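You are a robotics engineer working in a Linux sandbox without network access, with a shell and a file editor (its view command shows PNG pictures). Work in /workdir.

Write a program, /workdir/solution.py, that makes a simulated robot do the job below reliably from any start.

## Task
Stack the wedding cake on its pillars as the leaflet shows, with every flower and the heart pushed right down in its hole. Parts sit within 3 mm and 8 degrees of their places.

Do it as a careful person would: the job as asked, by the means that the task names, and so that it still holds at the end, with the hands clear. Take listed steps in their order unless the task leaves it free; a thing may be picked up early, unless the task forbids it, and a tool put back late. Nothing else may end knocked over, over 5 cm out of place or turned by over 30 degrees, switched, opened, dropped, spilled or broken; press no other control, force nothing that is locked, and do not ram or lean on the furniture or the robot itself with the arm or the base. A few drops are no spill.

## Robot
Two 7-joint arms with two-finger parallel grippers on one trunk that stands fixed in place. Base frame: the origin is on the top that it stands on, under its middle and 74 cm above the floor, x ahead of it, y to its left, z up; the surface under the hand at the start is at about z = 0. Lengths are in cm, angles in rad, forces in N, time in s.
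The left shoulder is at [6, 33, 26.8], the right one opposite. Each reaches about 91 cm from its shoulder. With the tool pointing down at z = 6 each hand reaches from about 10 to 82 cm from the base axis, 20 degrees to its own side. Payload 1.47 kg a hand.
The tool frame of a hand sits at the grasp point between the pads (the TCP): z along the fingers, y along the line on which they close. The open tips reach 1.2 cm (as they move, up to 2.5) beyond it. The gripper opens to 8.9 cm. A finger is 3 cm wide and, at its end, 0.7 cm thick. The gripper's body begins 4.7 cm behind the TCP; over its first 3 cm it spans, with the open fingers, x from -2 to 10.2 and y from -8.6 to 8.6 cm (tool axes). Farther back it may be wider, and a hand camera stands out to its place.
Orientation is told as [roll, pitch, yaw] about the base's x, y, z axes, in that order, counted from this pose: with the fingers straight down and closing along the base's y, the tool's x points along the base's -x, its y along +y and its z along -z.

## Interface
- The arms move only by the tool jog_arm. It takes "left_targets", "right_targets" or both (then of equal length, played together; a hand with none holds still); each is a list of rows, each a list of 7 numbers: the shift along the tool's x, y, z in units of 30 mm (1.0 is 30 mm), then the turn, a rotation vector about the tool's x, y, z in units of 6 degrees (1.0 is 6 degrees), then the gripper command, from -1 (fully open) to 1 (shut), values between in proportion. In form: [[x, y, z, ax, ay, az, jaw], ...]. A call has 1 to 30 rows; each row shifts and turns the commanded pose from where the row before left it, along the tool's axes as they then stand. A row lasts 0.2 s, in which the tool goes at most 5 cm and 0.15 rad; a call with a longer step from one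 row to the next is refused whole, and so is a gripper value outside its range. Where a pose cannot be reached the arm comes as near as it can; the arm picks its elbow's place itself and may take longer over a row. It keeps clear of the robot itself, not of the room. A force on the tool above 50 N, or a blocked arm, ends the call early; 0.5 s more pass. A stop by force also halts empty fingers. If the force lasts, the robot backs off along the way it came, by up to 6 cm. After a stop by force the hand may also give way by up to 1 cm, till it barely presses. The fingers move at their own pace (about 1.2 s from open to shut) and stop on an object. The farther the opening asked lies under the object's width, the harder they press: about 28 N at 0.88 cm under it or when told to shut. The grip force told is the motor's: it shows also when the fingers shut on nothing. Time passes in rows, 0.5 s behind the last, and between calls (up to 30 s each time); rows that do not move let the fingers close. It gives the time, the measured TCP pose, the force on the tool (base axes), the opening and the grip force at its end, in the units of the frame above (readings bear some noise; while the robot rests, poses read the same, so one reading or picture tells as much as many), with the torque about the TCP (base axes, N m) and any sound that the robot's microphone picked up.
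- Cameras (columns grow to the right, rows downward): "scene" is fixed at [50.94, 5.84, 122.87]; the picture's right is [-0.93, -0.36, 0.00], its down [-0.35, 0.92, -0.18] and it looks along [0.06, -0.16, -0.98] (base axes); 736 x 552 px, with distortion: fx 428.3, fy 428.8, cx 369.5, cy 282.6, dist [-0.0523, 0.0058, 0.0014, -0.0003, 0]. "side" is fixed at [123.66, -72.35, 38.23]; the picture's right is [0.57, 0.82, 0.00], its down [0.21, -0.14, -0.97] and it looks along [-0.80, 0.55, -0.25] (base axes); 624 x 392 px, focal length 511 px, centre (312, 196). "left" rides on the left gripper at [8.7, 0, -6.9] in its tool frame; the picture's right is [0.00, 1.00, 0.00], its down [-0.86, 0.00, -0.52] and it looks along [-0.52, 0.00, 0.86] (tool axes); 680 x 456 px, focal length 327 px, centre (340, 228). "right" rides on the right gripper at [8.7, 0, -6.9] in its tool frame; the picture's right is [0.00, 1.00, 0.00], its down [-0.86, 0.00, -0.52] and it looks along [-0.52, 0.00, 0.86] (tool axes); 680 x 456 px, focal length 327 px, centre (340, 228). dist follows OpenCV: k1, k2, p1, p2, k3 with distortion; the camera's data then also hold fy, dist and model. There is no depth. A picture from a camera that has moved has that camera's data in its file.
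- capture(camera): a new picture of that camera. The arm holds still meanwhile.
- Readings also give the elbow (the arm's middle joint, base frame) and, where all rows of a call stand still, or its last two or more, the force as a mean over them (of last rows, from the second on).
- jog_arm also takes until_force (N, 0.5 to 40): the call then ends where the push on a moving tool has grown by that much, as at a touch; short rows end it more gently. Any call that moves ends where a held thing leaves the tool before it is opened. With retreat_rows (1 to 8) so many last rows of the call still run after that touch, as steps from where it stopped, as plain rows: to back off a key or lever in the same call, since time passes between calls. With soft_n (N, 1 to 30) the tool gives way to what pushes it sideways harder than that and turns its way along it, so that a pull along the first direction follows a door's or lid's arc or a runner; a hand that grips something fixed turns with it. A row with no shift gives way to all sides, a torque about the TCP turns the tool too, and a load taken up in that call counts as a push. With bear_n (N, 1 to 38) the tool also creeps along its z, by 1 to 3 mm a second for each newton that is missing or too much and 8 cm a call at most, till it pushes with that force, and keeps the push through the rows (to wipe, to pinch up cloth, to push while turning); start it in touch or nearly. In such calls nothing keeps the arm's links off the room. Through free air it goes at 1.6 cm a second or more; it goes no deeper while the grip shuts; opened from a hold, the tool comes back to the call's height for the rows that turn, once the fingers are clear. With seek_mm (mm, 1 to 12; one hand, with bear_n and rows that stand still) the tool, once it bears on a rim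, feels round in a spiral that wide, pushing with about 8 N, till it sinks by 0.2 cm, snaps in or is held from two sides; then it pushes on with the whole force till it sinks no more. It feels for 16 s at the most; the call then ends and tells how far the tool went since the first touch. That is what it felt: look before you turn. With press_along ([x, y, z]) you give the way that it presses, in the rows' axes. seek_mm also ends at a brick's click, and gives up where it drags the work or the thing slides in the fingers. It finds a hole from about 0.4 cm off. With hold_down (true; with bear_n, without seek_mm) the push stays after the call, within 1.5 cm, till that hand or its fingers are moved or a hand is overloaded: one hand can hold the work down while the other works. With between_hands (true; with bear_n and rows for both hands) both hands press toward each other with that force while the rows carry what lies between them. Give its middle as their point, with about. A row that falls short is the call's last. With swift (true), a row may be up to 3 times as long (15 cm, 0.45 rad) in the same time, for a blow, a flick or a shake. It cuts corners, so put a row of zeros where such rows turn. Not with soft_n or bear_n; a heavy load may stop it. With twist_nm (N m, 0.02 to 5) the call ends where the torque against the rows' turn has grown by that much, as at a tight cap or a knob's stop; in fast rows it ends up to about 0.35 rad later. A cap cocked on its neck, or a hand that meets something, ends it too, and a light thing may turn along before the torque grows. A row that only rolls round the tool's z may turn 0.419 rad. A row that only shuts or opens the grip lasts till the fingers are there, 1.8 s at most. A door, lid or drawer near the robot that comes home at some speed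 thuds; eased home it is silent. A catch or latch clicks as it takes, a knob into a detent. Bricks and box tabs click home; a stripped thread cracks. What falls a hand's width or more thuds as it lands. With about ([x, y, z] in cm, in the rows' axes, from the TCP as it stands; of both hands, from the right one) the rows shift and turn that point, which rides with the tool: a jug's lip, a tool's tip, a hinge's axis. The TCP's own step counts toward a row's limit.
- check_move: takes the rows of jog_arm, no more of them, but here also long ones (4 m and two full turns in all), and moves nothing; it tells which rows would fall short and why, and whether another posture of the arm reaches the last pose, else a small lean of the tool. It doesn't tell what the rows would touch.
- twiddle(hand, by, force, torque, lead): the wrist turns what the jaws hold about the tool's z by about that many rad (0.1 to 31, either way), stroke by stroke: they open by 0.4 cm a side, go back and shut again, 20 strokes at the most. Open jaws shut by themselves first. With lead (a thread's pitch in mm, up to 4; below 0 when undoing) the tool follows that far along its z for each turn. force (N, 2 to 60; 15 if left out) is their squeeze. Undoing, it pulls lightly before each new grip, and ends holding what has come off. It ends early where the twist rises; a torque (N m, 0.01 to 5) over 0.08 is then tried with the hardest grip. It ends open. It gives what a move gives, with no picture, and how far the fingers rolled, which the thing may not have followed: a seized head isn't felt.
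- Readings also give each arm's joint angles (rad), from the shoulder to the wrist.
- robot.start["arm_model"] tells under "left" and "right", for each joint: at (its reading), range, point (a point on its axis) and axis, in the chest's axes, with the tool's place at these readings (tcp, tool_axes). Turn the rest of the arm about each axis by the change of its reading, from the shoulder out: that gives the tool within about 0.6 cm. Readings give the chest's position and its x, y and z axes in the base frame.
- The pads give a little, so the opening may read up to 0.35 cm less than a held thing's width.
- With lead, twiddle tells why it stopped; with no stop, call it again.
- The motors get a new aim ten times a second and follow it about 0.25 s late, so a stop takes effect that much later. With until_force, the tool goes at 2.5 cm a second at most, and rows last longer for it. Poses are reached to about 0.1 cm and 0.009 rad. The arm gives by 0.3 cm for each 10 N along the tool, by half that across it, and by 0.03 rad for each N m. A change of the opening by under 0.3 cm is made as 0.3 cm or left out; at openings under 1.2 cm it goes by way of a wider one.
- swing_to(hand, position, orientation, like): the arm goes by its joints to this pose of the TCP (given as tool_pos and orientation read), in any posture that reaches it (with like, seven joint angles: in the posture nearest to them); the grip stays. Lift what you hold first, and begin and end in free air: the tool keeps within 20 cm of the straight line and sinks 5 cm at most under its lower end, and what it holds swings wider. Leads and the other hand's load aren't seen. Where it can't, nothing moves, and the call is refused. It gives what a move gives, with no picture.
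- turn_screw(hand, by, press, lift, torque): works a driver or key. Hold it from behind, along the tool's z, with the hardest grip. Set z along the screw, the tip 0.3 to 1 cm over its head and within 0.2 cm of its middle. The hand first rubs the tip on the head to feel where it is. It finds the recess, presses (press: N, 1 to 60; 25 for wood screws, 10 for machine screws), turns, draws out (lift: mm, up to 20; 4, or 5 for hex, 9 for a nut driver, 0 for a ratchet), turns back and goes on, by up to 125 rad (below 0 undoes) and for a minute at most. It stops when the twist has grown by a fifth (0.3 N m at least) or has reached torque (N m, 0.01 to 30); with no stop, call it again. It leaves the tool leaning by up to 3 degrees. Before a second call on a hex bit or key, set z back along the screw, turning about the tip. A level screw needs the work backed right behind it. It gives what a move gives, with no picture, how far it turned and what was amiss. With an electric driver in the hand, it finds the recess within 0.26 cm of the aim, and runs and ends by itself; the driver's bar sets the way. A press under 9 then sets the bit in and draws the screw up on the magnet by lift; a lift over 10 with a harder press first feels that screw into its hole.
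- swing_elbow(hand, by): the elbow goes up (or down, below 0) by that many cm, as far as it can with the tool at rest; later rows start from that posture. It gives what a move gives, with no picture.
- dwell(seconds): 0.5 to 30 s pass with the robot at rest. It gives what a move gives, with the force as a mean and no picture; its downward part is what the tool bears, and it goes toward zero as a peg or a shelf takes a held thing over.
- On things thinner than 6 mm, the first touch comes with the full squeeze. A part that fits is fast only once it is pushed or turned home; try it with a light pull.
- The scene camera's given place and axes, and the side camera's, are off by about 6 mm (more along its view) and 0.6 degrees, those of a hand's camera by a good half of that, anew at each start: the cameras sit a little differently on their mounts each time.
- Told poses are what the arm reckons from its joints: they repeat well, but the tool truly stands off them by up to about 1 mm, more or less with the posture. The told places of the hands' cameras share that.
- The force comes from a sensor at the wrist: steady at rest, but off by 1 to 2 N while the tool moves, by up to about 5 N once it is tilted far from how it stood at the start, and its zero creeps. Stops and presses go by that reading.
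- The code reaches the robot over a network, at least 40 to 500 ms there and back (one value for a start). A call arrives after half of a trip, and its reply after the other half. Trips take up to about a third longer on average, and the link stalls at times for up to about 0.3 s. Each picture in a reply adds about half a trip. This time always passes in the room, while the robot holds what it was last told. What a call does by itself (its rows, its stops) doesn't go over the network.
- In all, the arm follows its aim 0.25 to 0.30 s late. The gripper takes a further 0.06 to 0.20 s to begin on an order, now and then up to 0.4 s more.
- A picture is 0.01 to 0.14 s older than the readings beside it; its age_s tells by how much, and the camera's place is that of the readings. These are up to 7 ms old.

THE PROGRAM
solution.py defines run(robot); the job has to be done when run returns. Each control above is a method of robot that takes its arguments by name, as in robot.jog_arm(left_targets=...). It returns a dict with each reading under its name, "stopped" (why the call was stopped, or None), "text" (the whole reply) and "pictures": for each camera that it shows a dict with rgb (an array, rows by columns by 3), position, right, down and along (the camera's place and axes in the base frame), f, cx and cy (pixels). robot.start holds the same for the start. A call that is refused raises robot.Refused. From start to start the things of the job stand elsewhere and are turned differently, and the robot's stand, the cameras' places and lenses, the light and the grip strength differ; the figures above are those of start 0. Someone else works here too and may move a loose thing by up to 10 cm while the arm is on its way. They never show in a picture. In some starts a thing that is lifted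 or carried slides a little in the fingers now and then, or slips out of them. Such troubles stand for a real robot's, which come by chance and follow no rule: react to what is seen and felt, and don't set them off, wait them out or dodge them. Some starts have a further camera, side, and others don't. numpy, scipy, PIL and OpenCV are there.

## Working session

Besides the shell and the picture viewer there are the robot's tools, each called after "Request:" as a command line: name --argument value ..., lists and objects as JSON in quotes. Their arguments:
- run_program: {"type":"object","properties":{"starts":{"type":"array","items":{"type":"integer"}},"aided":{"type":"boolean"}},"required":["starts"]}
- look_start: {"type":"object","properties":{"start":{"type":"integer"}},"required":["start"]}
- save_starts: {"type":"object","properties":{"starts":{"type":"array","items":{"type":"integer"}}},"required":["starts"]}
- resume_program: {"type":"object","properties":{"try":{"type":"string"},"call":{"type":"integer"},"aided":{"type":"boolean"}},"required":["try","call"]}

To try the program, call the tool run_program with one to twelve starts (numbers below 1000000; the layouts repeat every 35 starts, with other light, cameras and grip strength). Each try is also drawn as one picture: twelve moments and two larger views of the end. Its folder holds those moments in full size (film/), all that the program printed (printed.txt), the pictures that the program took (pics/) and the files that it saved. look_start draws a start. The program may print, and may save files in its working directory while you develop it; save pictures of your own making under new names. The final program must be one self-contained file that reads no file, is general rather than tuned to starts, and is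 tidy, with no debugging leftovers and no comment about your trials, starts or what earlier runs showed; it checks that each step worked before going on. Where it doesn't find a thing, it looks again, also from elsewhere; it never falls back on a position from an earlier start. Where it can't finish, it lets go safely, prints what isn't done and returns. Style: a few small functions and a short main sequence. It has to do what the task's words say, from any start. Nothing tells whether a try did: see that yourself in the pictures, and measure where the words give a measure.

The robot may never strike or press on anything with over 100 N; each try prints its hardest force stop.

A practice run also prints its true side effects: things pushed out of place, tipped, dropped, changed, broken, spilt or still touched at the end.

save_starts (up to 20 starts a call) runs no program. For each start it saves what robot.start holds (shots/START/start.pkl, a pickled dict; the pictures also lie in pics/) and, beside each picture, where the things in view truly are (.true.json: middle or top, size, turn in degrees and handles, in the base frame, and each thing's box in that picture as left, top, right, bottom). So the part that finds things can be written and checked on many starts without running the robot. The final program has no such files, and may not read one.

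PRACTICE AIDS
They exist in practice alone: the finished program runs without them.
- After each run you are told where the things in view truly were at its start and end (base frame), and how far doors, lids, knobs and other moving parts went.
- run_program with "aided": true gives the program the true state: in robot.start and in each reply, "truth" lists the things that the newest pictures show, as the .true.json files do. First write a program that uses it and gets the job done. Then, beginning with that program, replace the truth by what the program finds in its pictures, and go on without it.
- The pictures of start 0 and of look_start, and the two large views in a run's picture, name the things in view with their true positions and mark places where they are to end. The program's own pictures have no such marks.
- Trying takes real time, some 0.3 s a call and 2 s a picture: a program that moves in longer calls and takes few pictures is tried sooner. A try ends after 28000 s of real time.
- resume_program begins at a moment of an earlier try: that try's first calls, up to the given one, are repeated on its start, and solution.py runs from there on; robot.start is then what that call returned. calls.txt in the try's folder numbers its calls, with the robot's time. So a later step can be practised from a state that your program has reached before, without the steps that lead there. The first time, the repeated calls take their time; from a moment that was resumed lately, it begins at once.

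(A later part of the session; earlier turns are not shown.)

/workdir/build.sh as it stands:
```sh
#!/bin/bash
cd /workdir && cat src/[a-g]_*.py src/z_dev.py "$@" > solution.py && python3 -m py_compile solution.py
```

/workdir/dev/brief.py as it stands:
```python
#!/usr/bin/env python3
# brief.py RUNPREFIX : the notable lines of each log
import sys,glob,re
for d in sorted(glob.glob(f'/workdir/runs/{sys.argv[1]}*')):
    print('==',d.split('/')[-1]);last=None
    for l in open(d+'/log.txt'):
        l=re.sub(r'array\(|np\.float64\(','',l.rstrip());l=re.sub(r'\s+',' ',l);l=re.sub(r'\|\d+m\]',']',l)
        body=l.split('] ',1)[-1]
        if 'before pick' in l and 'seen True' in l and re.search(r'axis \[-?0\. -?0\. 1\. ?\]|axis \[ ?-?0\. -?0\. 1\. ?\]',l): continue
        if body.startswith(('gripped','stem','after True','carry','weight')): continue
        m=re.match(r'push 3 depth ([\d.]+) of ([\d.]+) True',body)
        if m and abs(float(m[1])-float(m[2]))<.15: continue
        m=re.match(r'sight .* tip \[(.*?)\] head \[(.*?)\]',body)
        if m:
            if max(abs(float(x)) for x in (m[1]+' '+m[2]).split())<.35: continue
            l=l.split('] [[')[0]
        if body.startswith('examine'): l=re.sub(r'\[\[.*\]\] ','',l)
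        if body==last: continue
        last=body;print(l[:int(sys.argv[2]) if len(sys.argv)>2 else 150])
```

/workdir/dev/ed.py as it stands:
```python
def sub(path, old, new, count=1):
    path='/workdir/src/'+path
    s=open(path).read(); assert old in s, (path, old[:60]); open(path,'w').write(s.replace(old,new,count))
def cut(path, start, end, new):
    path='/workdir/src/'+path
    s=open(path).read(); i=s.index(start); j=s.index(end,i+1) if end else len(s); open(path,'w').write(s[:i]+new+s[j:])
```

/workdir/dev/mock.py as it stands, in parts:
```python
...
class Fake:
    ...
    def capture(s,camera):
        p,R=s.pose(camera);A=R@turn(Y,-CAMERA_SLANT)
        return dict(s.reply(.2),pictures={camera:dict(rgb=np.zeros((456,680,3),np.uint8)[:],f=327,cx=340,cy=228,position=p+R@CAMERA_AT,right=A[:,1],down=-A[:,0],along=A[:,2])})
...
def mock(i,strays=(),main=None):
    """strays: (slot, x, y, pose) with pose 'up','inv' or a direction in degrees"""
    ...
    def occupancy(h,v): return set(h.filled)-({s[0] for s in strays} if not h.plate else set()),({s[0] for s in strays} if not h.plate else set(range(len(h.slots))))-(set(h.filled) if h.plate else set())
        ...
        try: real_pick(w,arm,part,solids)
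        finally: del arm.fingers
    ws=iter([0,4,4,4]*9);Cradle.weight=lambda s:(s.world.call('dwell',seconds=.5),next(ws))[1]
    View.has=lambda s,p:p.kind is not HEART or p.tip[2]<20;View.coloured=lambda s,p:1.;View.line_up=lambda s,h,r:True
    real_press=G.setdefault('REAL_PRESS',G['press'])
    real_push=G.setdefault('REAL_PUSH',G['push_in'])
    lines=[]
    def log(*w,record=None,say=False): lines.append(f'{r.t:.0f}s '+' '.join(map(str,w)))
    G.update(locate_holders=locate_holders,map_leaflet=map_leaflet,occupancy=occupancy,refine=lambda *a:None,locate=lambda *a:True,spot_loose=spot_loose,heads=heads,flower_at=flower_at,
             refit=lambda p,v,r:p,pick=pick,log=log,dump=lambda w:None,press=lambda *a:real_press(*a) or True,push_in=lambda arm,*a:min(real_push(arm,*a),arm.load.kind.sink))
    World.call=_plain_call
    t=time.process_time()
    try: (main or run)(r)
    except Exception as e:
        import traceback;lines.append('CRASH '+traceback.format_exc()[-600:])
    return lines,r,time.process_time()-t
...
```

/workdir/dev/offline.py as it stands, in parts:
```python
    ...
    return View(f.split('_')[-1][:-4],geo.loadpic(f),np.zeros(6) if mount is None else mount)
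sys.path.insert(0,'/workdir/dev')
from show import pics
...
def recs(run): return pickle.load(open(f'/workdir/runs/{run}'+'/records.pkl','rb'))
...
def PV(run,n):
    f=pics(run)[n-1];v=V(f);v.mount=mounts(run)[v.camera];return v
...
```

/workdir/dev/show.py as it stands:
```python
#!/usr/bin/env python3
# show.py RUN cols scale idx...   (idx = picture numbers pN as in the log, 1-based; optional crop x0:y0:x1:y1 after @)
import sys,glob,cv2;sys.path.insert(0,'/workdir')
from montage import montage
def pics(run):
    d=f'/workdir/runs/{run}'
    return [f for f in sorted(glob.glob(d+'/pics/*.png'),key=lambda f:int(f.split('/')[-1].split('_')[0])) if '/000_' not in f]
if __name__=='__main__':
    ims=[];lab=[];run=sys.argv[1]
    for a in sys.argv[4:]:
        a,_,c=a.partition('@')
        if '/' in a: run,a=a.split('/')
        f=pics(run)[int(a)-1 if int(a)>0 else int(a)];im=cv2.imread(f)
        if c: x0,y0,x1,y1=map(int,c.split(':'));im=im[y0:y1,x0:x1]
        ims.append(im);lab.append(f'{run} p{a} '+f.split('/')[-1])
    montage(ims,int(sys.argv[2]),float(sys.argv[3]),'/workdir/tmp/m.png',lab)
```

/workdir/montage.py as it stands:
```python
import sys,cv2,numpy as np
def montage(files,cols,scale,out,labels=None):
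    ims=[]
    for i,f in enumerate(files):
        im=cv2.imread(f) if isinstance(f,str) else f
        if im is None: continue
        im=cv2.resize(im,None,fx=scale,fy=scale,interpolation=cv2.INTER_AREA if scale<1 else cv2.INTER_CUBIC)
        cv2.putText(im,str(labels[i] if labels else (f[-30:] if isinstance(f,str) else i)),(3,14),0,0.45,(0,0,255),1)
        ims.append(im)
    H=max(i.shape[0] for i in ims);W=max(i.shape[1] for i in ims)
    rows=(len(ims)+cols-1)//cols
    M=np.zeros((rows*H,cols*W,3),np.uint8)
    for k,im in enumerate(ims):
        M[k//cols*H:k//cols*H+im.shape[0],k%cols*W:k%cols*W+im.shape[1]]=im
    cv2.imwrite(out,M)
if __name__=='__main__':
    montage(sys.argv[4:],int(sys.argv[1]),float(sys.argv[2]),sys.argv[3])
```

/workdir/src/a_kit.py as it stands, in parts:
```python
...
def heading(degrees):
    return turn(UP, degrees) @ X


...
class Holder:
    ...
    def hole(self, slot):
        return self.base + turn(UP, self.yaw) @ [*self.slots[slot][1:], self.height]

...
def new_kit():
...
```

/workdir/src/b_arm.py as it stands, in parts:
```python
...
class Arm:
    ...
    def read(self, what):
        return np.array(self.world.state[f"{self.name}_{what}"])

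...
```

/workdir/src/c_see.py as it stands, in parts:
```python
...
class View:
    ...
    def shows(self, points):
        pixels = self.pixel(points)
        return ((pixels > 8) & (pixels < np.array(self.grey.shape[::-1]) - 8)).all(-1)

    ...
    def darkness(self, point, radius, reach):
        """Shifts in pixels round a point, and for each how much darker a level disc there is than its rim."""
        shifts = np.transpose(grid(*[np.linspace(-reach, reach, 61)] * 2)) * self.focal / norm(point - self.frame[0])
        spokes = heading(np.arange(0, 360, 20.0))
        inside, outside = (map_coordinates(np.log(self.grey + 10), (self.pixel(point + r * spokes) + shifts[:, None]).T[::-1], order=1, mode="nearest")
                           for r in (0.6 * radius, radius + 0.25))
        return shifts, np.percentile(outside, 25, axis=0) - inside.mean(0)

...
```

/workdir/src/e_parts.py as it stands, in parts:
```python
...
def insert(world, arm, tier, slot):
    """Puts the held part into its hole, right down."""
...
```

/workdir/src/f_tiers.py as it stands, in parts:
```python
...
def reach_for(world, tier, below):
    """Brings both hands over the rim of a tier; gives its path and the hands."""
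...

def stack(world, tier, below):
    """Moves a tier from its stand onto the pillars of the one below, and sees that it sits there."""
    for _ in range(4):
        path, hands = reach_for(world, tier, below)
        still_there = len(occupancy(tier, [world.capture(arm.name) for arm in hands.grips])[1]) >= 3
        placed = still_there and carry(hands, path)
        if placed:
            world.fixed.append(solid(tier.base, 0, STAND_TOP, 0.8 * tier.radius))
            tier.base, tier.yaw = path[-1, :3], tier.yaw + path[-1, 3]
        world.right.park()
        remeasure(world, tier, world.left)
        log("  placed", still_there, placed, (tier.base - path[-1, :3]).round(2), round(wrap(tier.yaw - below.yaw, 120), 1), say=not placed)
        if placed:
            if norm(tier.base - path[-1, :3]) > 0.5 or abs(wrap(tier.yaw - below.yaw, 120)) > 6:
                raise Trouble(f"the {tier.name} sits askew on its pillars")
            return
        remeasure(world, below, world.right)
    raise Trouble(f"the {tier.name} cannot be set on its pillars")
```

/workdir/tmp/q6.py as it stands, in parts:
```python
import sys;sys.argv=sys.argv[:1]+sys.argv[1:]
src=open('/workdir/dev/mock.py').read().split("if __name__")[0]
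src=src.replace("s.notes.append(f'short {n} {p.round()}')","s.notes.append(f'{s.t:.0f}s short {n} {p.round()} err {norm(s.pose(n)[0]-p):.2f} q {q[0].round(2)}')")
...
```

```bash
cd /workdir; python3 dev/brief.py 014_start40 150 | head -14; python3 dev/show.py 014_start40 4 0.52 38 39 014_start52/38 014_start52/39 014_start56/38 014_start56/39 014_start63/38 014_start63/39
```

```text
== 014_start40
[10|p5|13s] leaflet 3 315 slope 1.72 width 39.0 top 28.1 -147.0
[24|p12|38s] survey [(65.04, -28.39, 135.5), (49.2, -6.16, 14.9), (22.37, 6.75, 15.3), (24.72, 26.87, 15.2)] {15}
[70|p23|103s] push 3 depth 1.89 of 2.4 True [ 1.7 1.8 -2.8] 3.37
[71|p23|104s] push 6 depth 2.16 of 2.4 True [ 2.1 2.1 -1.7] 3.37
[72|p23|105s] push 10 depth 2.31 of 2.4 False [-1.1 0.9 6.7] 3.37
[127|p37|184s] checked bottom tier [0, 1, 2, 3, 4, 5] [] [49.2 -6.16 0. ] 14.9
[139|p40|204s] placed False False [-26.84 12.92 -10.35] 0.5
[155|p44|228s] placed False False [-26.87 12.93 -10.35] 0.4
[170|p48|251s] placed False False [-26.82 12.91 -10.35] 0.5
[185|p52|274s] placed False False [-26.84 12.95 -10.35] 0.4
[188|p53|279s] TROUBLE the middle tier cannot be set on its pillars
[190|p53|283s] end
```

View /workdir/tmp/m.png

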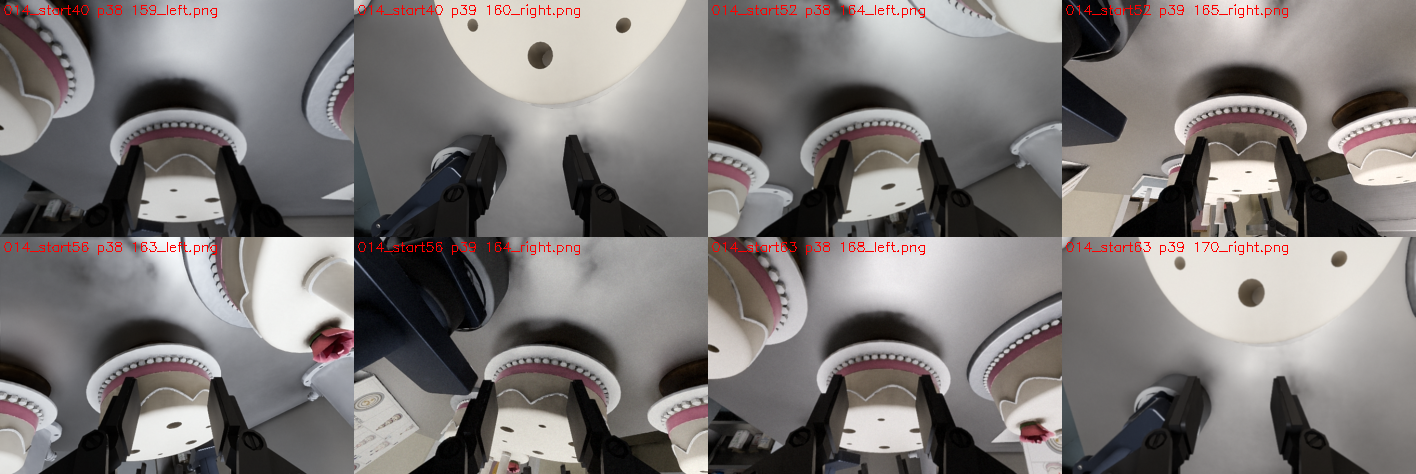

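```bash
cd /workdir && cat > tmp/q7.py <<'EOF'
import sys;sys.path.insert(0,'/workdir/dev')
from offline import *
def hold(run,k):
    r=next(r[2] for r in recs(run) if r[1][0]=='survey');rack,tiers=new_kit();h=[rack,*tiers][k];h.base,h.yaw=r['holders'][k][:2];return h
for run in ('014_start40','014_start52','014_start56','014_start63'):
    h=hold(run,2);views=[PV(run,38),PV(run,39)]
    def c(h): return np.array([[v.darkness(h.hole(s),k.hole,.4)[1].max()*v.shows(h.hole(s)) for s,(k,_,_) in enumerate(h.slots)] for v in views])
    print(run,c(h).round(2).tolist())
    b=h.base.copy();print('   shifted',[int((c(replace(h,base=b+d*heading(a))).max(0)>.3).sum()) for d in (1.5,3,6) for a in range(0,360,60)])
EOF
python3 tmp/q7.py; python3 dev/show.py 014_start40 2 1.0 22@170:120:510:400 23@170:100:510:380 24@170:120:510:400 18@170:120:510:400; sed -n '/p23/p' runs/014_start40/log.txt | cut -c1-200
```

```text
014_start40 [[0.3199999928474426, 0.75, 0.27000001072883606, -0.029999999329447746, 0.75, 0.9700000286102295], [1.0299999713897705, 0.0, 0.8199999928474426, 0.0, 1.0800000429153442, -0.0]]
   shifted [0, 2, 1, 0, 1, 0, 0, 0, 0, 0, 0, 0, 0, 0, 0, 0, 0, 0]
014_start52 [[0.20000000298023224, 0.03999999910593033, 0.27000001072883606, -0.2800000011920929, 0.6800000071525574, 0.9800000190734863], [-0.029999999329447746, 0.20000000298023224, 0.699999988079071, -0.18000000715255737, 0.27000001072883606, 0.5199999809265137]]
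   shifted [2, 2, 2, 3, 0, 0, 0, 0, 0, 0, 0, 0, 0, 1, 0, 2, 1, 1]
014_start56 [[0.27000001072883606, -0.05999999865889549, 0.4000000059604645, 0.14000000059604645, 0.8500000238418579, 1.0499999523162842], [0.4099999964237213, 0.20000000298023224, 0.9900000095367432, -0.10999999940395355, 1.1200000047683716, 0.699999988079071]]
   shifted [3, 0, 0, 3, 0, 0, 0, 0, 2, 0, 1, 0, 1, 0, 0, 2, 0, 3]
014_start63 [[0.36000001430511475, 0.7400000095367432, 0.33000001311302185, 0.6800000071525574, 0.7300000190734863, 0.33000001311302185], [0.9100000262260437, 0.0, 0.7400000095367432, 0.0, 0.9900000095367432, -0.0]]
   shifted [0, 1, 0, 1, 1, 0, 0, 0, 1, 1, 0, 0, 0, 1, 0, 1, 1, 0]
[68|p23|99s|5m] sight large rose tip [-0.23 -0.01 -0.11] head [ 0.   0.  -0.1] [array([-0.04, -0.06]), array([0.09, 0.  ])] gap 3.37
[70|p23|103s|6m]   push 3 depth 1.89 of 2.4 True [ 1.7  1.8 -2.8] 3.37
[71|p23|104s|6m]   push 6 depth 2.16 of 2.4 True [ 2.1  2.1 -1.7] 3.37
[72|p23|105s|6m]   push 10 depth 2.31 of 2.4 False [-1.1  0.9  6.7] 3.37
```

View /workdir/tmp/m.png

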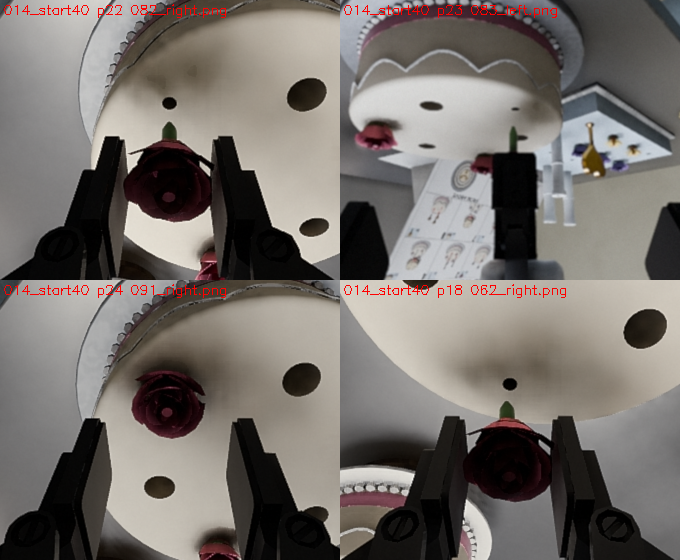

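```bash
cd /workdir && python3 - <<'EOF'
import sys;sys.path.insert(0,'dev')
from ed import sub,cut
sub('f_tiers.py','''def stack(world, tier, below):
    """Moves a tier from its stand onto the pillars of the one below, and sees that it sits there."""
    for _ in range(4):
        path, hands = reach_for(world, tier, below)
        still_there = len(occupancy(tier, [world.capture(arm.name) for arm in hands.grips])[1]) >= 3
''','''def holes_show(world, tier):
    """Whether the hands' cameras see the bare tier where it was found."""
    views = [world.capture("left"), world.capture("right")]
    seen = [any(view.shows(tier.hole(slot)) and view.darkness(tier.hole(slot), kind.hole, 0.4)[1].max() > 0.25 for view in views)
            for slot, (kind, _, _) in enumerate(tier.slots)]
    return np.mean(seen) >= 0.5


def stack(world, tier, below):
    """Moves a tier from its stand onto the pillars of the one below, and sees that it sits there."""
    for attempt in range(4):
        path, hands = reach_for(world, tier, below)
        still_there = attempt > 0 or holes_show(world, tier)
''')
s=open('dev/mock.py').read()
s=s.replace("G.update(locate_holders=","G.update(holes_show=lambda *a:True,locate_holders=")
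open('dev/mock.py','w').write(s)
EOF
./build.sh; timeout 560 python3 dev/mock.py 21 5 2>&1 | cut -c1-200
```

```text
21 sim 604 cpu 27 least 6.6 [] []
5 sim 591 cpu 28 least 5.8 [] []
```

Request:
run_program --starts '[75,87,91,98]'

```text
start 75: the program ran to its end; ended at 451 s after 354 calls; force stops 0; side effects: wc yellow0 is still touched; picture: runs/015_start75/film.png
truly, at the start (base frame, cm): bottom cake tier middle [49.3, -6.2, 4.4], turned 135.0 degrees; large sugar rose middle [69.4, -36.6, 3.6], turned 135.0 degrees; large sugar rose middle [65.2, -32.4, 3.6], turned 135.0 degrees; large sugar rose middle [61.0, -28.1, 3.6], turned 135.0 degrees; long cake pillar middle [65.5, -40.6, 7.4], turned 135.0 degrees; long cake pillar middle [61.2, -36.3, 7.4], turned 135.0 degrees; long cake pillar middle [57.0, -32.1, 7.4], turned 135.0 degrees; middle cake tier middle [22.4, 6.8, 7.0], turned 135.0 degrees; small sugar rose middle [73.4, -32.7, 3.4], turned 135.0 degrees; small sugar rose middle [69.2, -28.4, 3.4], turned 135.0 degrees; small sugar rose middle [64.9, -24.2, 3.4], turned 135.0 degrees; short cake pillar middle [60.7, -19.9, 6.6], turned 135.0 degrees; short cake pillar middle [56.7, -23.9, 6.6], turned 135.0 degrees; short cake pillar middle [52.7, -27.9, 6.6], turned 135.0 degrees; top cake tier middle [24.7, 27.0, 6.7], turned 135.0 degrees; yellow sugar daisy middle [80.1, -19.7, 2.0], turned -129.0 degrees
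truly, at the end (base frame, cm): bottom cake tier middle [49.3, -6.2, 4.4], turned 135.0 degrees; large sugar rose middle [54.6, -0.8, 8.7], turned 136.0 degrees; large sugar rose middle [42.0, -4.2, 8.7], turned 135.0 degrees; large sugar rose middle [51.2, -13.4, 8.7], turned 136.0 degrees; long cake pillar middle [47.7, -0.3, 7.8], turned 135.0 degrees; long cake pillar middle [55.1, -7.7, 7.8], turned 135.0 degrees; long cake pillar middle [45.0, -10.4, 7.8], turned 135.0 degrees; middle cake tier middle [49.3, -6.1, 17.3], turned 135.0 degrees; small sugar rose middle [53.0, -2.4, 21.0], turned 134.0 degrees; small sugar rose middle [44.3, -4.8, 21.0], turned 134.0 degrees; small sugar rose middle [50.6, -11.1, 21.0], turned 138.0 degrees; short cake pillar middle [48.3, -1.9, 20.4], turned 136.0 degrees; short cake pillar middle [53.5, -7.2, 20.5], turned 150.0 degrees; short cake pillar middle [46.3, -9.2, 20.4], turned 150.0 degrees; top cake tier middle [49.3, -6.2, 28.9], turned 134.0 degrees; yellow sugar daisy middle [38.4, -35.9, 36.5], turned -145.0 degrees
[294|p74|439s|29m] RETRY Trouble('the right arm cannot swing there')
[294|p74|439s|29m] RETRY Trouble('the right arm cannot swing there')
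[294|p74|439s|29m] RETRY Trouble('the right arm cannot swing there')
[294|p74|439s|30m] RETRY Trouble('the right arm cannot swing there')
[294|p74|439s|30m] RETRY Trouble('the right arm cannot swing there')
Stopped: the right arm cannot swing there.
Not done: the top tier lacks daisy, daisy, daisy, heart.
[298|p74|451s|30m] end

start 87: the program ran to its end; ended at 658 s after 432 calls; force stops 0; side effects: none; picture: runs/015_start87/film.png
truly, at the start (base frame, cm): bottom cake tier middle [46.9, -6.3, 4.4], turned 142.0 degrees; large sugar rose middle [69.4, -36.6, 3.6], turned 135.0 degrees; large sugar rose middle [65.2, -32.4, 3.6], turned 135.0 degrees; large sugar rose middle [61.0, -28.1, 3.6], turned 135.0 degrees; long cake pillar middle [65.5, -40.6, 7.4], turned 135.0 degrees; long cake pillar middle [61.2, -36.3, 7.4], turned 135.0 degrees; long cake pillar middle [57.0, -32.1, 7.4], turned 135.0 degrees; middle cake tier middle [20.4, 8.7, 7.0], turned 132.0 degrees; small sugar rose middle [69.9, -8.8, 2.2], turned -154.0 degrees; small sugar rose middle [69.2, -28.4, 3.4], turned 135.0 degrees; small sugar rose middle [64.9, -24.2, 3.4], turned 135.0 degrees; short cake pillar middle [60.7, -19.9, 6.6], turned 135.0 degrees; short cake pillar middle [56.7, -23.9, 6.6], turned 135.0 degrees; short cake pillar middle [52.7, -27.9, 6.6], turned 135.0 degrees; top cake tier middle [23.8, 28.7, 6.7], turned 132.0 degrees; yellow sugar daisy middle [81.4, -26.2, 0.8], turned -151.0 degrees
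truly, at the end (base frame, cm): bottom cake tier middle [46.9, -6.3, 4.4], turned 142.0 degrees; large sugar rose middle [51.5, -0.4, 8.7], turned 135.0 degrees; large sugar rose middle [39.5, -5.1, 8.7], turned 136.0 degrees; large sugar rose middle [49.6, -13.2, 8.7], turned 135.0 degrees; long cake pillar middle [44.7, -0.7, 7.8], turned 134.0 degrees; long cake pillar middle [52.8, -7.2, 7.8], turned 134.0 degrees; long cake pillar middle [43.1, -11.0, 7.8], turned 133.0 degrees; middle cake tier middle [46.9, -6.2, 17.3], turned 141.0 degrees; small sugar rose middle [48.8, -11.0, 21.0], turned -157.0 degrees; small sugar rose middle [50.2, -2.2, 21.0], turned 140.0 degrees; small sugar rose middle [41.7, -5.4, 21.0], turned 135.0 degrees; short cake pillar middle [45.3, -2.2, 20.4], turned 154.0 degrees; short cake pillar middle [51.1, -6.9, 20.4], turned 151.0 degrees; short cake pillar middle [44.2, -9.6, 20.4], turned 103.0 degrees; top cake tier middle [46.9, -6.2, 28.8], turned 141.0 degrees; yellow sugar daisy middle [81.4, -26.2, 0.8], turned -151.0 degrees
[328|p78|498s|31m]   other order the right arm cannot swing there
[338|p78|517s|32m]   other order the right arm cannot swing there
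[369|p84|577s|35m] RETRY Trouble('the right hand has no room or reach there')
[380|p89|597s|35m] RETRY Trouble('the right hand has no room or reach there')
[390|p94|616s|36m] RETRY Trouble('the right hand has no room or reach there')
[400|p99|634s|37m] RETRY Trouble('the right hand has no room or reach there')
[410|p104|653s|38m] RETRY Trouble('the right hand has no room or reach there')
Stopped: the right hand has no room or reach there.
Not done: the top tier lacks daisy, daisy, daisy, heart.
[412|p104|658s|38m] end

start 91: the program ran to its end; ended at 658 s after 444 calls; force stops 0; side effects: none; picture: runs/015_start91/film.png
truly, at the start (base frame, cm): bottom cake tier middle [35.4, -9.8, 4.4], turned 136.0 degrees; large sugar rose middle [62.4, -36.6, 3.6], turned 135.0 degrees; large sugar rose middle [58.1, -32.4, 3.6], turned 135.0 degrees; large sugar rose middle [53.9, -28.1, 3.6], turned 135.0 degrees; long cake pillar middle [58.4, -40.6, 7.4], turned 135.0 degrees; long cake pillar middle [54.2, -36.3, 7.4], turned 135.0 degrees; long cake pillar middle [49.9, -32.1, 7.4], turned 135.0 degrees; middle cake tier middle [16.6, 6.9, 7.0], turned 136.0 degrees; small sugar rose middle [66.3, -32.7, 3.4], turned 135.0 degrees; small sugar rose middle [62.1, -28.4, 3.4], turned 135.0 degrees; small sugar rose middle [57.8, -24.2, 3.4], turned 135.0 degrees; short cake pillar middle [53.6, -19.9, 6.6], turned 135.0 degrees; short cake pillar middle [49.6, -23.9, 6.6], turned 135.0 degrees; short cake pillar middle [45.7, -27.9, 6.6], turned 135.0 degrees; top cake tier middle [19.6, 26.7, 6.7], turned 134.0 degrees; yellow sugar daisy middle [57.2, -10.7, 2.0], turned 59.0 degrees
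truly, at the end (base frame, cm): bottom cake tier middle [35.3, -9.8, 4.4], turned 136.0 degrees; large sugar rose middle [40.5, -4.3, 8.7], turned 138.0 degrees; large sugar rose middle [28.0, -8.0, 8.7], turned 136.0 degrees; large sugar rose middle [37.4, -17.0, 8.7], turned 135.0 degrees; long cake pillar middle [33.6, -4.0, 7.8], turned 134.0 degrees; long cake pillar middle [41.1, -11.2, 7.8], turned 136.0 degrees; long cake pillar middle [31.1, -14.1, 7.8], turned 135.0 degrees; middle cake tier middle [35.3, -9.8, 17.3], turned 136.0 degrees; small sugar rose middle [38.9, -6.1, 21.0], turned 136.0 degrees; small sugar rose middle [30.3, -8.6, 21.0], turned 136.0 degrees; small sugar rose middle [36.8, -14.8, 21.0], turned 136.0 degrees; short cake pillar middle [34.1, -5.7, 20.5], turned 130.0 degrees; short cake pillar middle [39.5, -10.9, 20.4], turned 150.0 degrees; short cake pillar middle [32.3, -12.9, 20.4], turned 151.0 degrees; top cake tier middle [35.4, -9.8, 28.9], turned 135.0 degrees; yellow sugar daisy middle [57.2, -10.7, 2.0], turned 59.0 degrees
[274|p65|418s|28m]   other order the right arm cannot swing there
[281|p65|431s|28m]   other order the right arm cannot swing there
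[289|p65|446s|29m]   other order the right arm cannot swing there
[296|p65|460s|30m]   other order the right arm cannot swing there
[338|p74|538s|33m] RETRY Trouble('the hand met something above a daisy')
[355|p80|567s|34m] RETRY Trouble('the hand met something above a daisy')
[372|p86|595s|36m] RETRY Trouble('the hand met something above a daisy')
[389|p92|624s|37m] RETRY Trouble('the hand met something above a daisy')
[406|p98|652s|38m] RETRY Trouble('the hand met something above a daisy')
Stopped: the hand met something above a daisy.
Not done: the top tier lacks daisy, daisy, daisy, heart.
[408|p98|658s|39m] end

start 98: the program ran to its end; ended at 687 s after 402 calls; force stops 0; side effects: none; picture: runs/015_start98/film.png
truly, at the start (base frame, cm): bottom cake tier middle [42.7, -10.0, 4.4], turned 133.0 degrees; large sugar rose middle [69.4, -36.6, 3.6], turned 135.0 degrees; large sugar rose middle [65.2, -32.4, 3.6], turned 135.0 degrees; large sugar rose middle [61.0, -28.1, 3.6], turned 135.0 degrees; long cake pillar middle [65.5, -40.6, 7.4], turned 135.0 degrees; long cake pillar middle [61.2, -36.3, 7.4], turned 135.0 degrees; long cake pillar middle [57.0, -32.1, 7.4], turned 135.0 degrees; middle cake tier middle [22.8, 6.7, 7.0], turned 137.0 degrees; small sugar rose middle [62.4, -43.9, 2.2], turned 154.0 degrees; small sugar rose middle [69.2, -28.4, 3.4], turned 135.0 degrees; small sugar rose middle [64.9, -24.2, 3.4], turned 135.0 degrees; short cake pillar middle [60.7, -19.9, 6.6], turned 135.0 degrees; short cake pillar middle [56.7, -23.9, 6.6], turned 135.0 degrees; short cake pillar middle [52.7, -27.9, 6.6], turned 135.0 degrees; top cake tier middle [24.6, 26.9, 6.7], turned 137.0 degrees; yellow sugar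 daisy middle [77.4, -28.7, 3.2], turned 135.0 degrees
truly, at the end (base frame, cm): bottom cake tier middle [42.8, -10.0, 4.4], turned 133.0 degrees; large sugar rose middle [48.2, -4.9, 8.7], turned 135.0 degrees; large sugar rose middle [35.6, -7.8, 8.7], turned 136.0 degrees; large sugar rose middle [44.4, -17.3, 8.7], turned 136.0 degrees; long cake pillar middle [41.4, -4.1, 7.7], turned 136.0 degrees; long cake pillar middle [48.5, -11.8, 7.7], turned 136.0 degrees; long cake pillar middle [38.4, -14.1, 7.7], turned 135.0 degrees; middle cake tier middle [42.8, -10.0, 17.3], turned 133.0 degrees; small sugar rose middle [43.9, -15.0, 21.0], turned 108.0 degrees; small sugar rose middle [46.6, -6.5, 21.0], turned 136.0 degrees; small sugar rose middle [37.8, -8.4, 21.0], turned 140.0 degrees; short cake pillar middle [41.8, -5.8, 20.4], turned 135.0 degrees; short cake pillar middle [46.9, -11.3, 20.4], turned 150.0 degrees; short cake pillar middle [39.6, -12.9, 20.4], turned 105.0 degrees; top cake tier middle [42.7, -10.0, 28.8], turned 133.0 degrees; yellow sugar daisy middle [45.0, -7.9, 32.0], turned 137.0 degrees
[399|p95|686s|42m] end
```

```bash
cd /workdir; for s in 75 87 91 98; do python3 dev/brief.py 015_start$s 175 | grep -v "forces" | sed -E 's/swing_to it found no way there; nothing moved//' | awk '{k=$0; sub(/^[^ ]* /,"",k); if(!(k in seen)){print; seen[k]=1}}' | sed -n '1p;4,44p' | awk -v s=$s 'BEGIN{n=0} {print} ' | tail -n +1 | head -42 > tmp/b$s.txt; done; tail -22 tmp/b75.txt; tail -25 tmp/b98.txt
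```

```text
== 015_start75
[70|p23|102s] push 3 depth 0.61 of 2.4 True [ 0.1 -0.5 0.1] 3.37
[71|p23|105s] push 6 depth 2.42 of 2.4 True [ 0.6 -0.6 1.1] 3.37
[126|p37|183s] checked bottom tier [0, 1, 2, 3, 4, 5] [] [49.27 -6.19 0. ] 14.9
[151|p40|226s] placed True True [-0.03 0.04 0. ] -0.0
[165|p43|247s] push 3 depth 2.25 of 2.21 False [0.2 0.4 0.1] 2.77
[181|p47|268s] push 3 depth 2.33 of 2.3 False [-0.7 -0.1 1.3] 2.77
[253|p65|362s] checked middle tier [0, 1, 2, 3, 4, 5] [] [49.24 -6.15 14.35] 14.9
[277|p68|412s] placed True True [0.02 0.01 0. ] -0.9
[280|p69|415s] spotted
[282|p70|417s] spotted ('yellow', 80.0, -20.0, 1.0)
[288|p73|428s] examine daisy ([ 80.09, -19.81, 0.49]), [0., 0., 1.]))
[291|p74|434s] before pick daisy seen True cost 0.88 axis [ 0.83 0. -0.56] z [ 0.72 0.41 -0.56]
[294|p74|439s] REFUSED  [ 33.8 -26. 7.8] [ 0.12 -0.51 0.28 3.11 0.81 0.25 2.25]
[294|p74|439s] REFUSED  [ 65.1 -18.9 18.6] [-0.02 0.23 0.21 2.26 -0.29 -0.09 1.57]
[294|p74|439s] REFUSED  [ 75.5 -18.4 17.5] [-0.09 0.6 0.17 1.84 -0.83 -0.26 1.23]
[294|p74|439s] RETRY Trouble('the right arm cannot swing there')
[294|p74|439s] TROUBLE the right arm cannot swing there
[294|p74|439s] REFUSED  [ 40. -36. 38.8] [-0.09 -0.44 0. 2. -0. 1.58 -0.09]
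[294|p74|439s] REFUSED  [ 73.6 -41.6 32.5] [-0.12 0.27 0.06 1.71 -0.69 0.57 0.4 ]
[298|p74|451s] end
[110|p31|191s] push 3 depth 7.06 of 7.45 True [-0.3 -0.4 -0.2] 2.25
[111|p31|192s] push 6 depth 7.08 of 7.45 True [-0.2 -0.4 -0.5] 2.25
[112|p31|193s] push 10 depth 7.12 of 7.45 True [-0.5 -0.6 -0.4] 2.25
[119|p32|203s] press 4 proud -0.02
[140|p37|238s] checked bottom tier [0, 1, 2, 3, 4, 5] [] [42.75 -9.96 0. ] 13.1
[166|p40|287s] placed True True [ 0.11 -0.07 0. ] -0.1
[169|p41|291s] spotted
[171|p42|294s] spotted ('yellow', 76.0, -18.0, 1.0)
[175|p44|301s] spotted ('yellow', 76.0, -18.0, 1.0) ('purple', 63.0, -44.0, 4.0)
[182|p47|316s] examine small rose ([ 62.57, -43.9 , 3.65]), [-0., -0., -1.]))
[211|p54|365s] push 3 depth 2.15 of 2.23 False [-0.3 0.2 -0.4] 2.73
[218|p55|375s] press 4 proud -0.04
[233|p58|399s] push 3 depth 2.34 of 2.38 False [-0.4 -0.3 1.6] 2.76
[288|p72|486s] checked middle tier [0, 1, 2, 3, 4, 5] [] [ 42.86 -10.03 14.35] 13.0
[313|p75|544s] placed True True [-0.02 -0.06 0. ] 0.8
[319|p78|555s] examine daisy ([ 76.42, -17.95, 1.25]), [-0.94, -0.2 , -0.29]))
[322|p79|560s] before pick daisy seen True cost 1.45 axis [-0.98 0. 0.17] z [ 0.12 0.03 -0.99]
[327|p79|574s] REFUSED  [ 42.1 -13.1 49.6] [ 1.17 -0.36 0.01 2.28 1.61 -1.14 -1.27]
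[327|p79|574s] REFUSED  [ 53.3 -10.4 66.2] [ 0.48 -0.43 0. 1.99 0.81 0.18 -0.63]
[336|p81|588s] push 3 depth 2.28 of 2.34 False [1.6 0.3 0.5] 2.4
[353|p85|613s] push 3 depth 2.28 of 2.31 False [-0.4 0. 1.7] 2.37
[369|p89|636s] push 3 depth 2.19 of 2.29 False [-0.1 0. -0.4] 2.37
[376|p90|648s] press 4 proud 0.02
[397|p95|680s] checked top tier [0, 1, 2, 3] [] [ 42.84 -10.1 26.2 ] 13.8
[399|p95|686s] end
```

View /workdir/runs/015_start98/film.png

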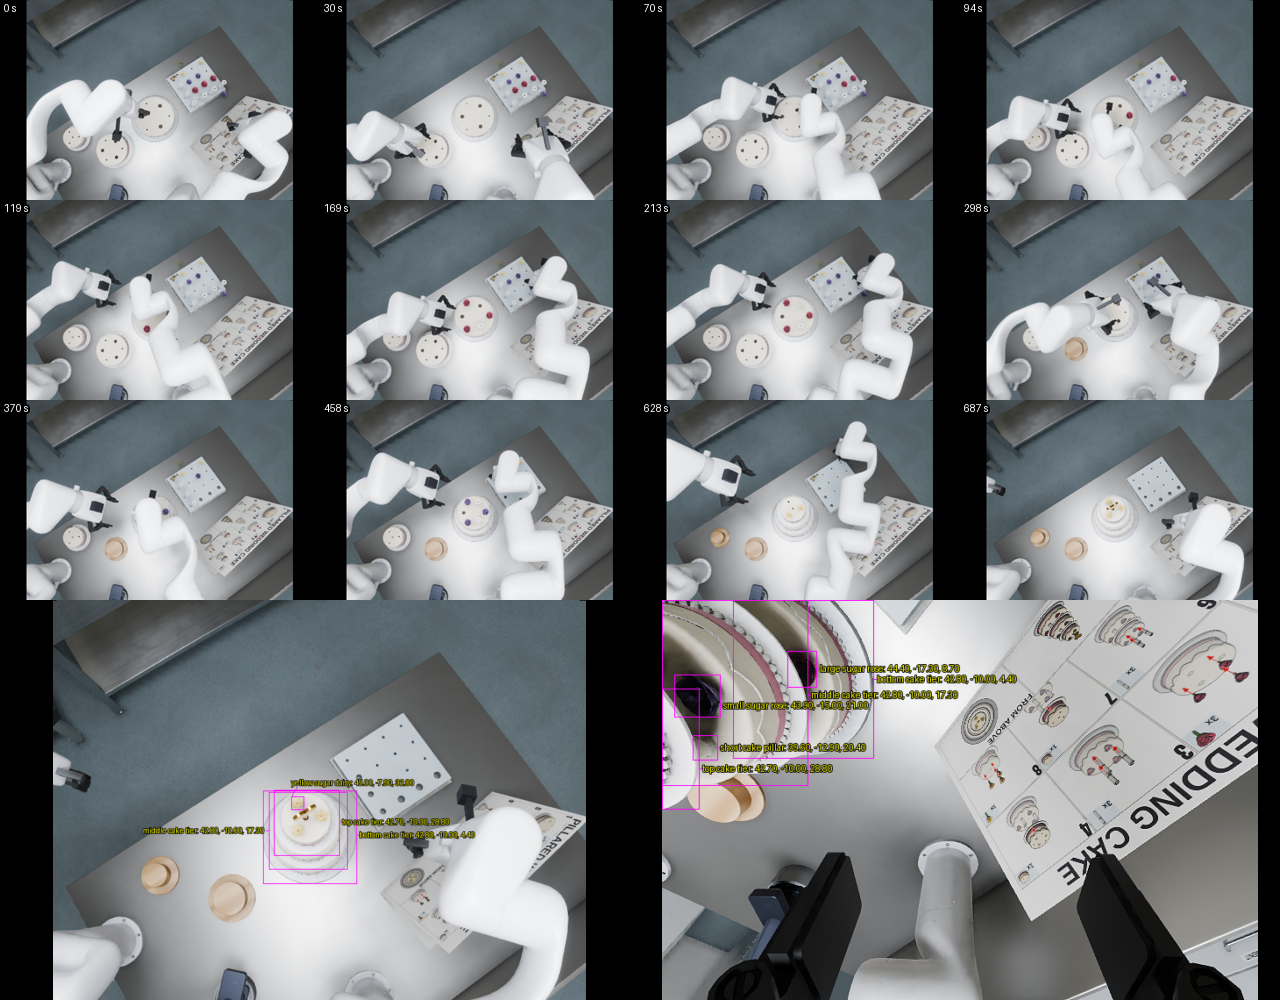

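```bash
cd /workdir && grep -E "p7[3-4]\|" runs/015_start75/log.txt | sed -E 's/swing_to it found no way there; nothing moved//' | cut -c1-130 | head -14; tail -5 runs/015_start75/calls.txt; echo; grep -E "REFUSED|order|carry" runs/015_start87/log.txt | sed -E 's/swing_to it found no way there; nothing moved//' | cut -c1-150 | uniq -f1 | head -24; echo; grep -E "REFUSED|order|carry" runs/015_start91/log.txt | sed -E 's/swing_to it found no way there; nothing moved//' | cut -c1-150 | uniq -f1 | head -20
```

```text
[288|p73|428s|28m]   stem daisy [ 80.1  -19.8    0.48] [ 0.01 -0.07  1.  ] 1.49
[288|p73|428s|28m] examine daisy [[80.1, -19.8, 0.4], [80.1, -19.8, 0.5], [80.1, -19.8, 0.5]] (array([ 80.09, -19.81,   0.49]), ar
[291|p74|434s|29m] before pick daisy seen True cost 0.88 axis [ 0.83  0.   -0.56] z [ 0.72  0.41 -0.56]
[293|p74|438s|29m]   gripped 0.67 27.7 [-0.5  0.8  0. ]
[294|p74|439s|29m] REFUSED  [ 33.8 -26.    7.8] [ 0.12 -0.51  0.28  3.11  0.81  0.25  2.25]
[294|p74|439s|29m] REFUSED  [ 65.1 -18.9  18.6] [-0.02  0.23  0.21  2.26 -0.29 -0.09  1.57]
[294|p74|439s|29m] REFUSED  [ 75.5 -18.4  17.5] [-0.09  0.6   0.17  1.84 -0.83 -0.26  1.23]
[294|p74|439s|29m] REFUSED  [ 33.8 -26.    7.8] [ 0.12 -0.51  0.28  3.11  0.81  0.25  2.25]
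[294|p74|439s|29m] REFUSED  [ 65.1 -18.9  18.6] [-0.02  0.23  0.21  2.26 -0.29 -0.09  1.57]
[294|p74|439s|29m] REFUSED  [ 75.5 -18.4  17.5] [-0.09  0.6   0.17  1.84 -0.83 -0.26  1.23]
[294|p74|439s|29m] REFUSED  [ 33.8 -26.    7.8] [ 0.12 -0.51  0.28  3.11  0.81  0.25  2.25]
[294|p74|439s|29m] REFUSED  [ 65.1 -18.9  18.6] [-0.02  0.23  0.21  2.26 -0.29 -0.09  1.57]
[294|p74|439s|29m] REFUSED  [ 75.5 -18.4  17.5] [-0.09  0.6   0.17  1.84 -0.83 -0.26  1.23]
[294|p74|439s|29m] RETRY Trouble('the right arm cannot swing there')
294 439.2 s jog_arm
295 445.7 s swing_to
296 447.1 s swing_to
297 449.2 s swing_to
298 451.0 s swing_to

[131|p37|191s|12m] carry middle tier [20.35  8.68  4.  ] spin 9.0 [(-5.0, 0.7), (170.0, 0.8)]
[190|p50|290s|18m] REFUSED  [ 52.5 -26.1  26.9] [-0.32 -0.44  0.51  2.59  0.37  0.28 -1.  ]
[320|p78|486s|31m] REFUSED  [17. 23. 13.] [ 1.39  0.3   0.04  2.04 -0.45  0.58  1.08]
[328|p78|498s|31m]   other order the right arm cannot swing there
[332|p78|506s|31m] REFUSED  [17. 23. 13.] [ 1.39  0.3   0.04  2.04 -0.45  0.58  1.08]
[337|p78|515s|32m] REFUSED  [18.2 23.2 15.7] [ 1.31  0.26  0.1   2.02 -0.44  0.62  1.05]
[338|p78|517s|32m]   other order the right arm cannot swing there
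[343|p78|527s|32m] carry top tier [23.77 28.66  4.  ] spin 9.0 [(45.0, 0.5), (225.0, 0.7)]

[141|p37|218s|14m] carry middle tier [16.6   6.86  4.  ] spin -0.0 [(-5.0, 0.8), (170.0, 3.2)]
[269|p65|411s|27m] REFUSED  [13.3 20.5 13. ] [ 1.42  0.21  0.07  2.17 -0.47  0.54  1.08]
[271|p65|414s|27m] REFUSED  [19.1 18.2 21.6] [ 1.24  0.04  0.16  2.12 -0.34  0.75  0.86]
[273|p65|417s|28m] REFUSED  [13.3 20.5 13. ] [ 1.42  0.21  0.07  2.17 -0.47  0.54  1.08]
[273|p65|417s|28m] REFUSED  [17.1 19.3 17.2] [ 1.26  0.12  0.16  2.15 -0.41  0.64  0.97]
[274|p65|418s|28m]   other order the right arm cannot swing there
[276|p65|423s|28m] REFUSED  [13.3 20.5 18. ] [ 1.41  0.12  0.09  2.13 -0.39  0.66  1.  ]
[279|p65|428s|28m] REFUSED  [13.3 20.5 13. ] [ 1.42  0.21  0.07  2.17 -0.47  0.54  1.08]
[279|p65|428s|28m] REFUSED  [17.9 19.  22.6] [ 1.21  0.02  0.2   2.13 -0.37  0.72  0.89]
[280|p65|429s|28m] REFUSED  [13.3 20.5 13. ] [ 1.42  0.21  0.07  2.17 -0.47  0.54  1.08]
[280|p65|429s|28m] REFUSED  [16.9 19.6 20.4] [ 1.21  0.07  0.22  2.14 -0.39  0.68  0.94]
[281|p65|431s|28m]   other order the right arm cannot swing there
[284|p65|437s|28m] REFUSED  [12.8 21.  13. ] [ 1.46  0.24  0.05  2.13 -0.48  0.59  1.19]
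[288|p65|444s|29m] REFUSED  [17.9 20.  16.6] [ 1.31  0.17  0.12  2.1  -0.45  0.68  1.1 ]
[288|p65|444s|29m] REFUSED  [12.8 21.  13. ] [ 1.46  0.24  0.05  2.13 -0.48  0.59  1.19]
[288|p65|444s|29m] REFUSED  [17.9 20.  16.6] [ 1.31  0.17  0.12  2.1  -0.45  0.68  1.1 ]
[289|p65|446s|29m]   other order the right arm cannot swing there
[292|p65|452s|29m] REFUSED  [12.8 21.  13. ] [ 1.46  0.24  0.05  2.13 -0.48  0.59  1.19]
[295|p65|458s|29m] REFUSED  [16.1 20.1 22. ] [ 1.25  0.05  0.21  2.11 -0.42  0.72  1.02]
[296|p65|460s|30m] REFUSED  [12.8 21.  13. ] [ 1.46  0.24  0.05  2.13 -0.48  0.59  1.19]
```

```bash
cd /workdir && tail -8 tmp/b91.txt; grep -E "examine|before pick daisy|STOPPED" runs/015_start91/log.txt | cut -c1-250 | head -5; grep -E "examine" runs/015_start87/log.txt | cut -c1-250 | head -4; python3 dev/show.py 015_start91 4 0.52 71 72 73 74 015_start87/82 015_start87/83 015_start87/84 015_start75/74
```

```text
[360|p82|574s] stock [12, 13] [] [ 57.9 -28.2] [35.3 -9.8]
[366|p85|585s] examine daisy ([ 76.33, -19.26, 1.12]), [ 0.98, 0.2 , -0.06]))
[383|p91|614s] examine daisy ([ 76.32, -19.23, 1.11]), [ 0.98, 0.2 , -0.05]))
[387|p92|620s] before pick daisy seen True cost 2.2 axis [ 0.53 -0. 0.85] z [ 0.8 0.16 -0.57]
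[394|p94|630s] stock [12, 13] [] [ 57.9 -28.2] [35.3 -9.7]
[400|p97|642s] examine daisy ([ 76.33, -19.23, 1.11]), [ 0.98, 0.21, -0.06]))
[404|p98|648s] before pick daisy seen True cost 2.2 axis [0.53 0. 0.85] z [ 0.79 0.17 -0.58]
[406|p98|652s] TROUBLE the hand met something above a daisy
[332|p73|528s|33m] examine daisy [[76.7, -19.2, 1.1], [76.6, -19.1, 1.0], [76.7, -19.3, 0.8]] (array([ 76.33, -19.25,   1.09]), array([ 0.98,  0.21, -0.08]))
[336|p74|534s|33m] before pick daisy seen True cost 2.21 axis [ 0.53 -0.    0.85] z [ 0.79  0.17 -0.59]
[349|p79|557s|34m] examine daisy [[76.7, -19.2, 1.1], [76.6, -19.1, 1.0], [76.7, -19.2, 0.8]] (array([ 76.33, -19.25,   1.08]), array([ 0.98,  0.21, -0.05]))
[353|p80|563s|34m] before pick daisy seen True cost 2.2 axis [ 0.53 -0.    0.85] z [ 0.8   0.17 -0.58]
[366|p85|585s|35m] examine daisy [[76.7, -19.2, 1.2], [76.6, -19.1, 1.1], [76.7, -19.3, 0.8]] (array([ 76.33, -19.26,   1.12]), array([ 0.98,  0.2 , -0.06]))
[164|p45|245s|15m] examine small rose [[70.1, -8.7, 0.2], [70.1, -8.7, 0.1], [70.0, -8.7, 0.2]] (array([70.01, -8.2 ,  0.01]), array([0., 0., 1.]))
[182|p49|277s|17m] examine small rose [[46.9, -36.6, -0.0], [46.9, -36.7, 0.1], [46.9, -36.6, 0.3]] (array([ 46.89, -36.84,   0.41]), array([0., 0., 1.]))
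[203|p53|315s|19m] examine small rose [[45.5, -36.2, 1.1], [45.5, -36.3, 1.1], [45.5, -36.3, 1.1]] (array([ 45.66, -36.29,   1.2 ]), array([-0.91,  0.4 , -0.05]))
[369|p84|577s|35m] examine daisy [[81.2, -25.0, 1.3], [81.3, -24.8, 1.0], [81.2, -24.9, 0.8]] (array([ 81.12, -24.72,   1.12]), array([ 0.24, -0.92, -0.31]))
```

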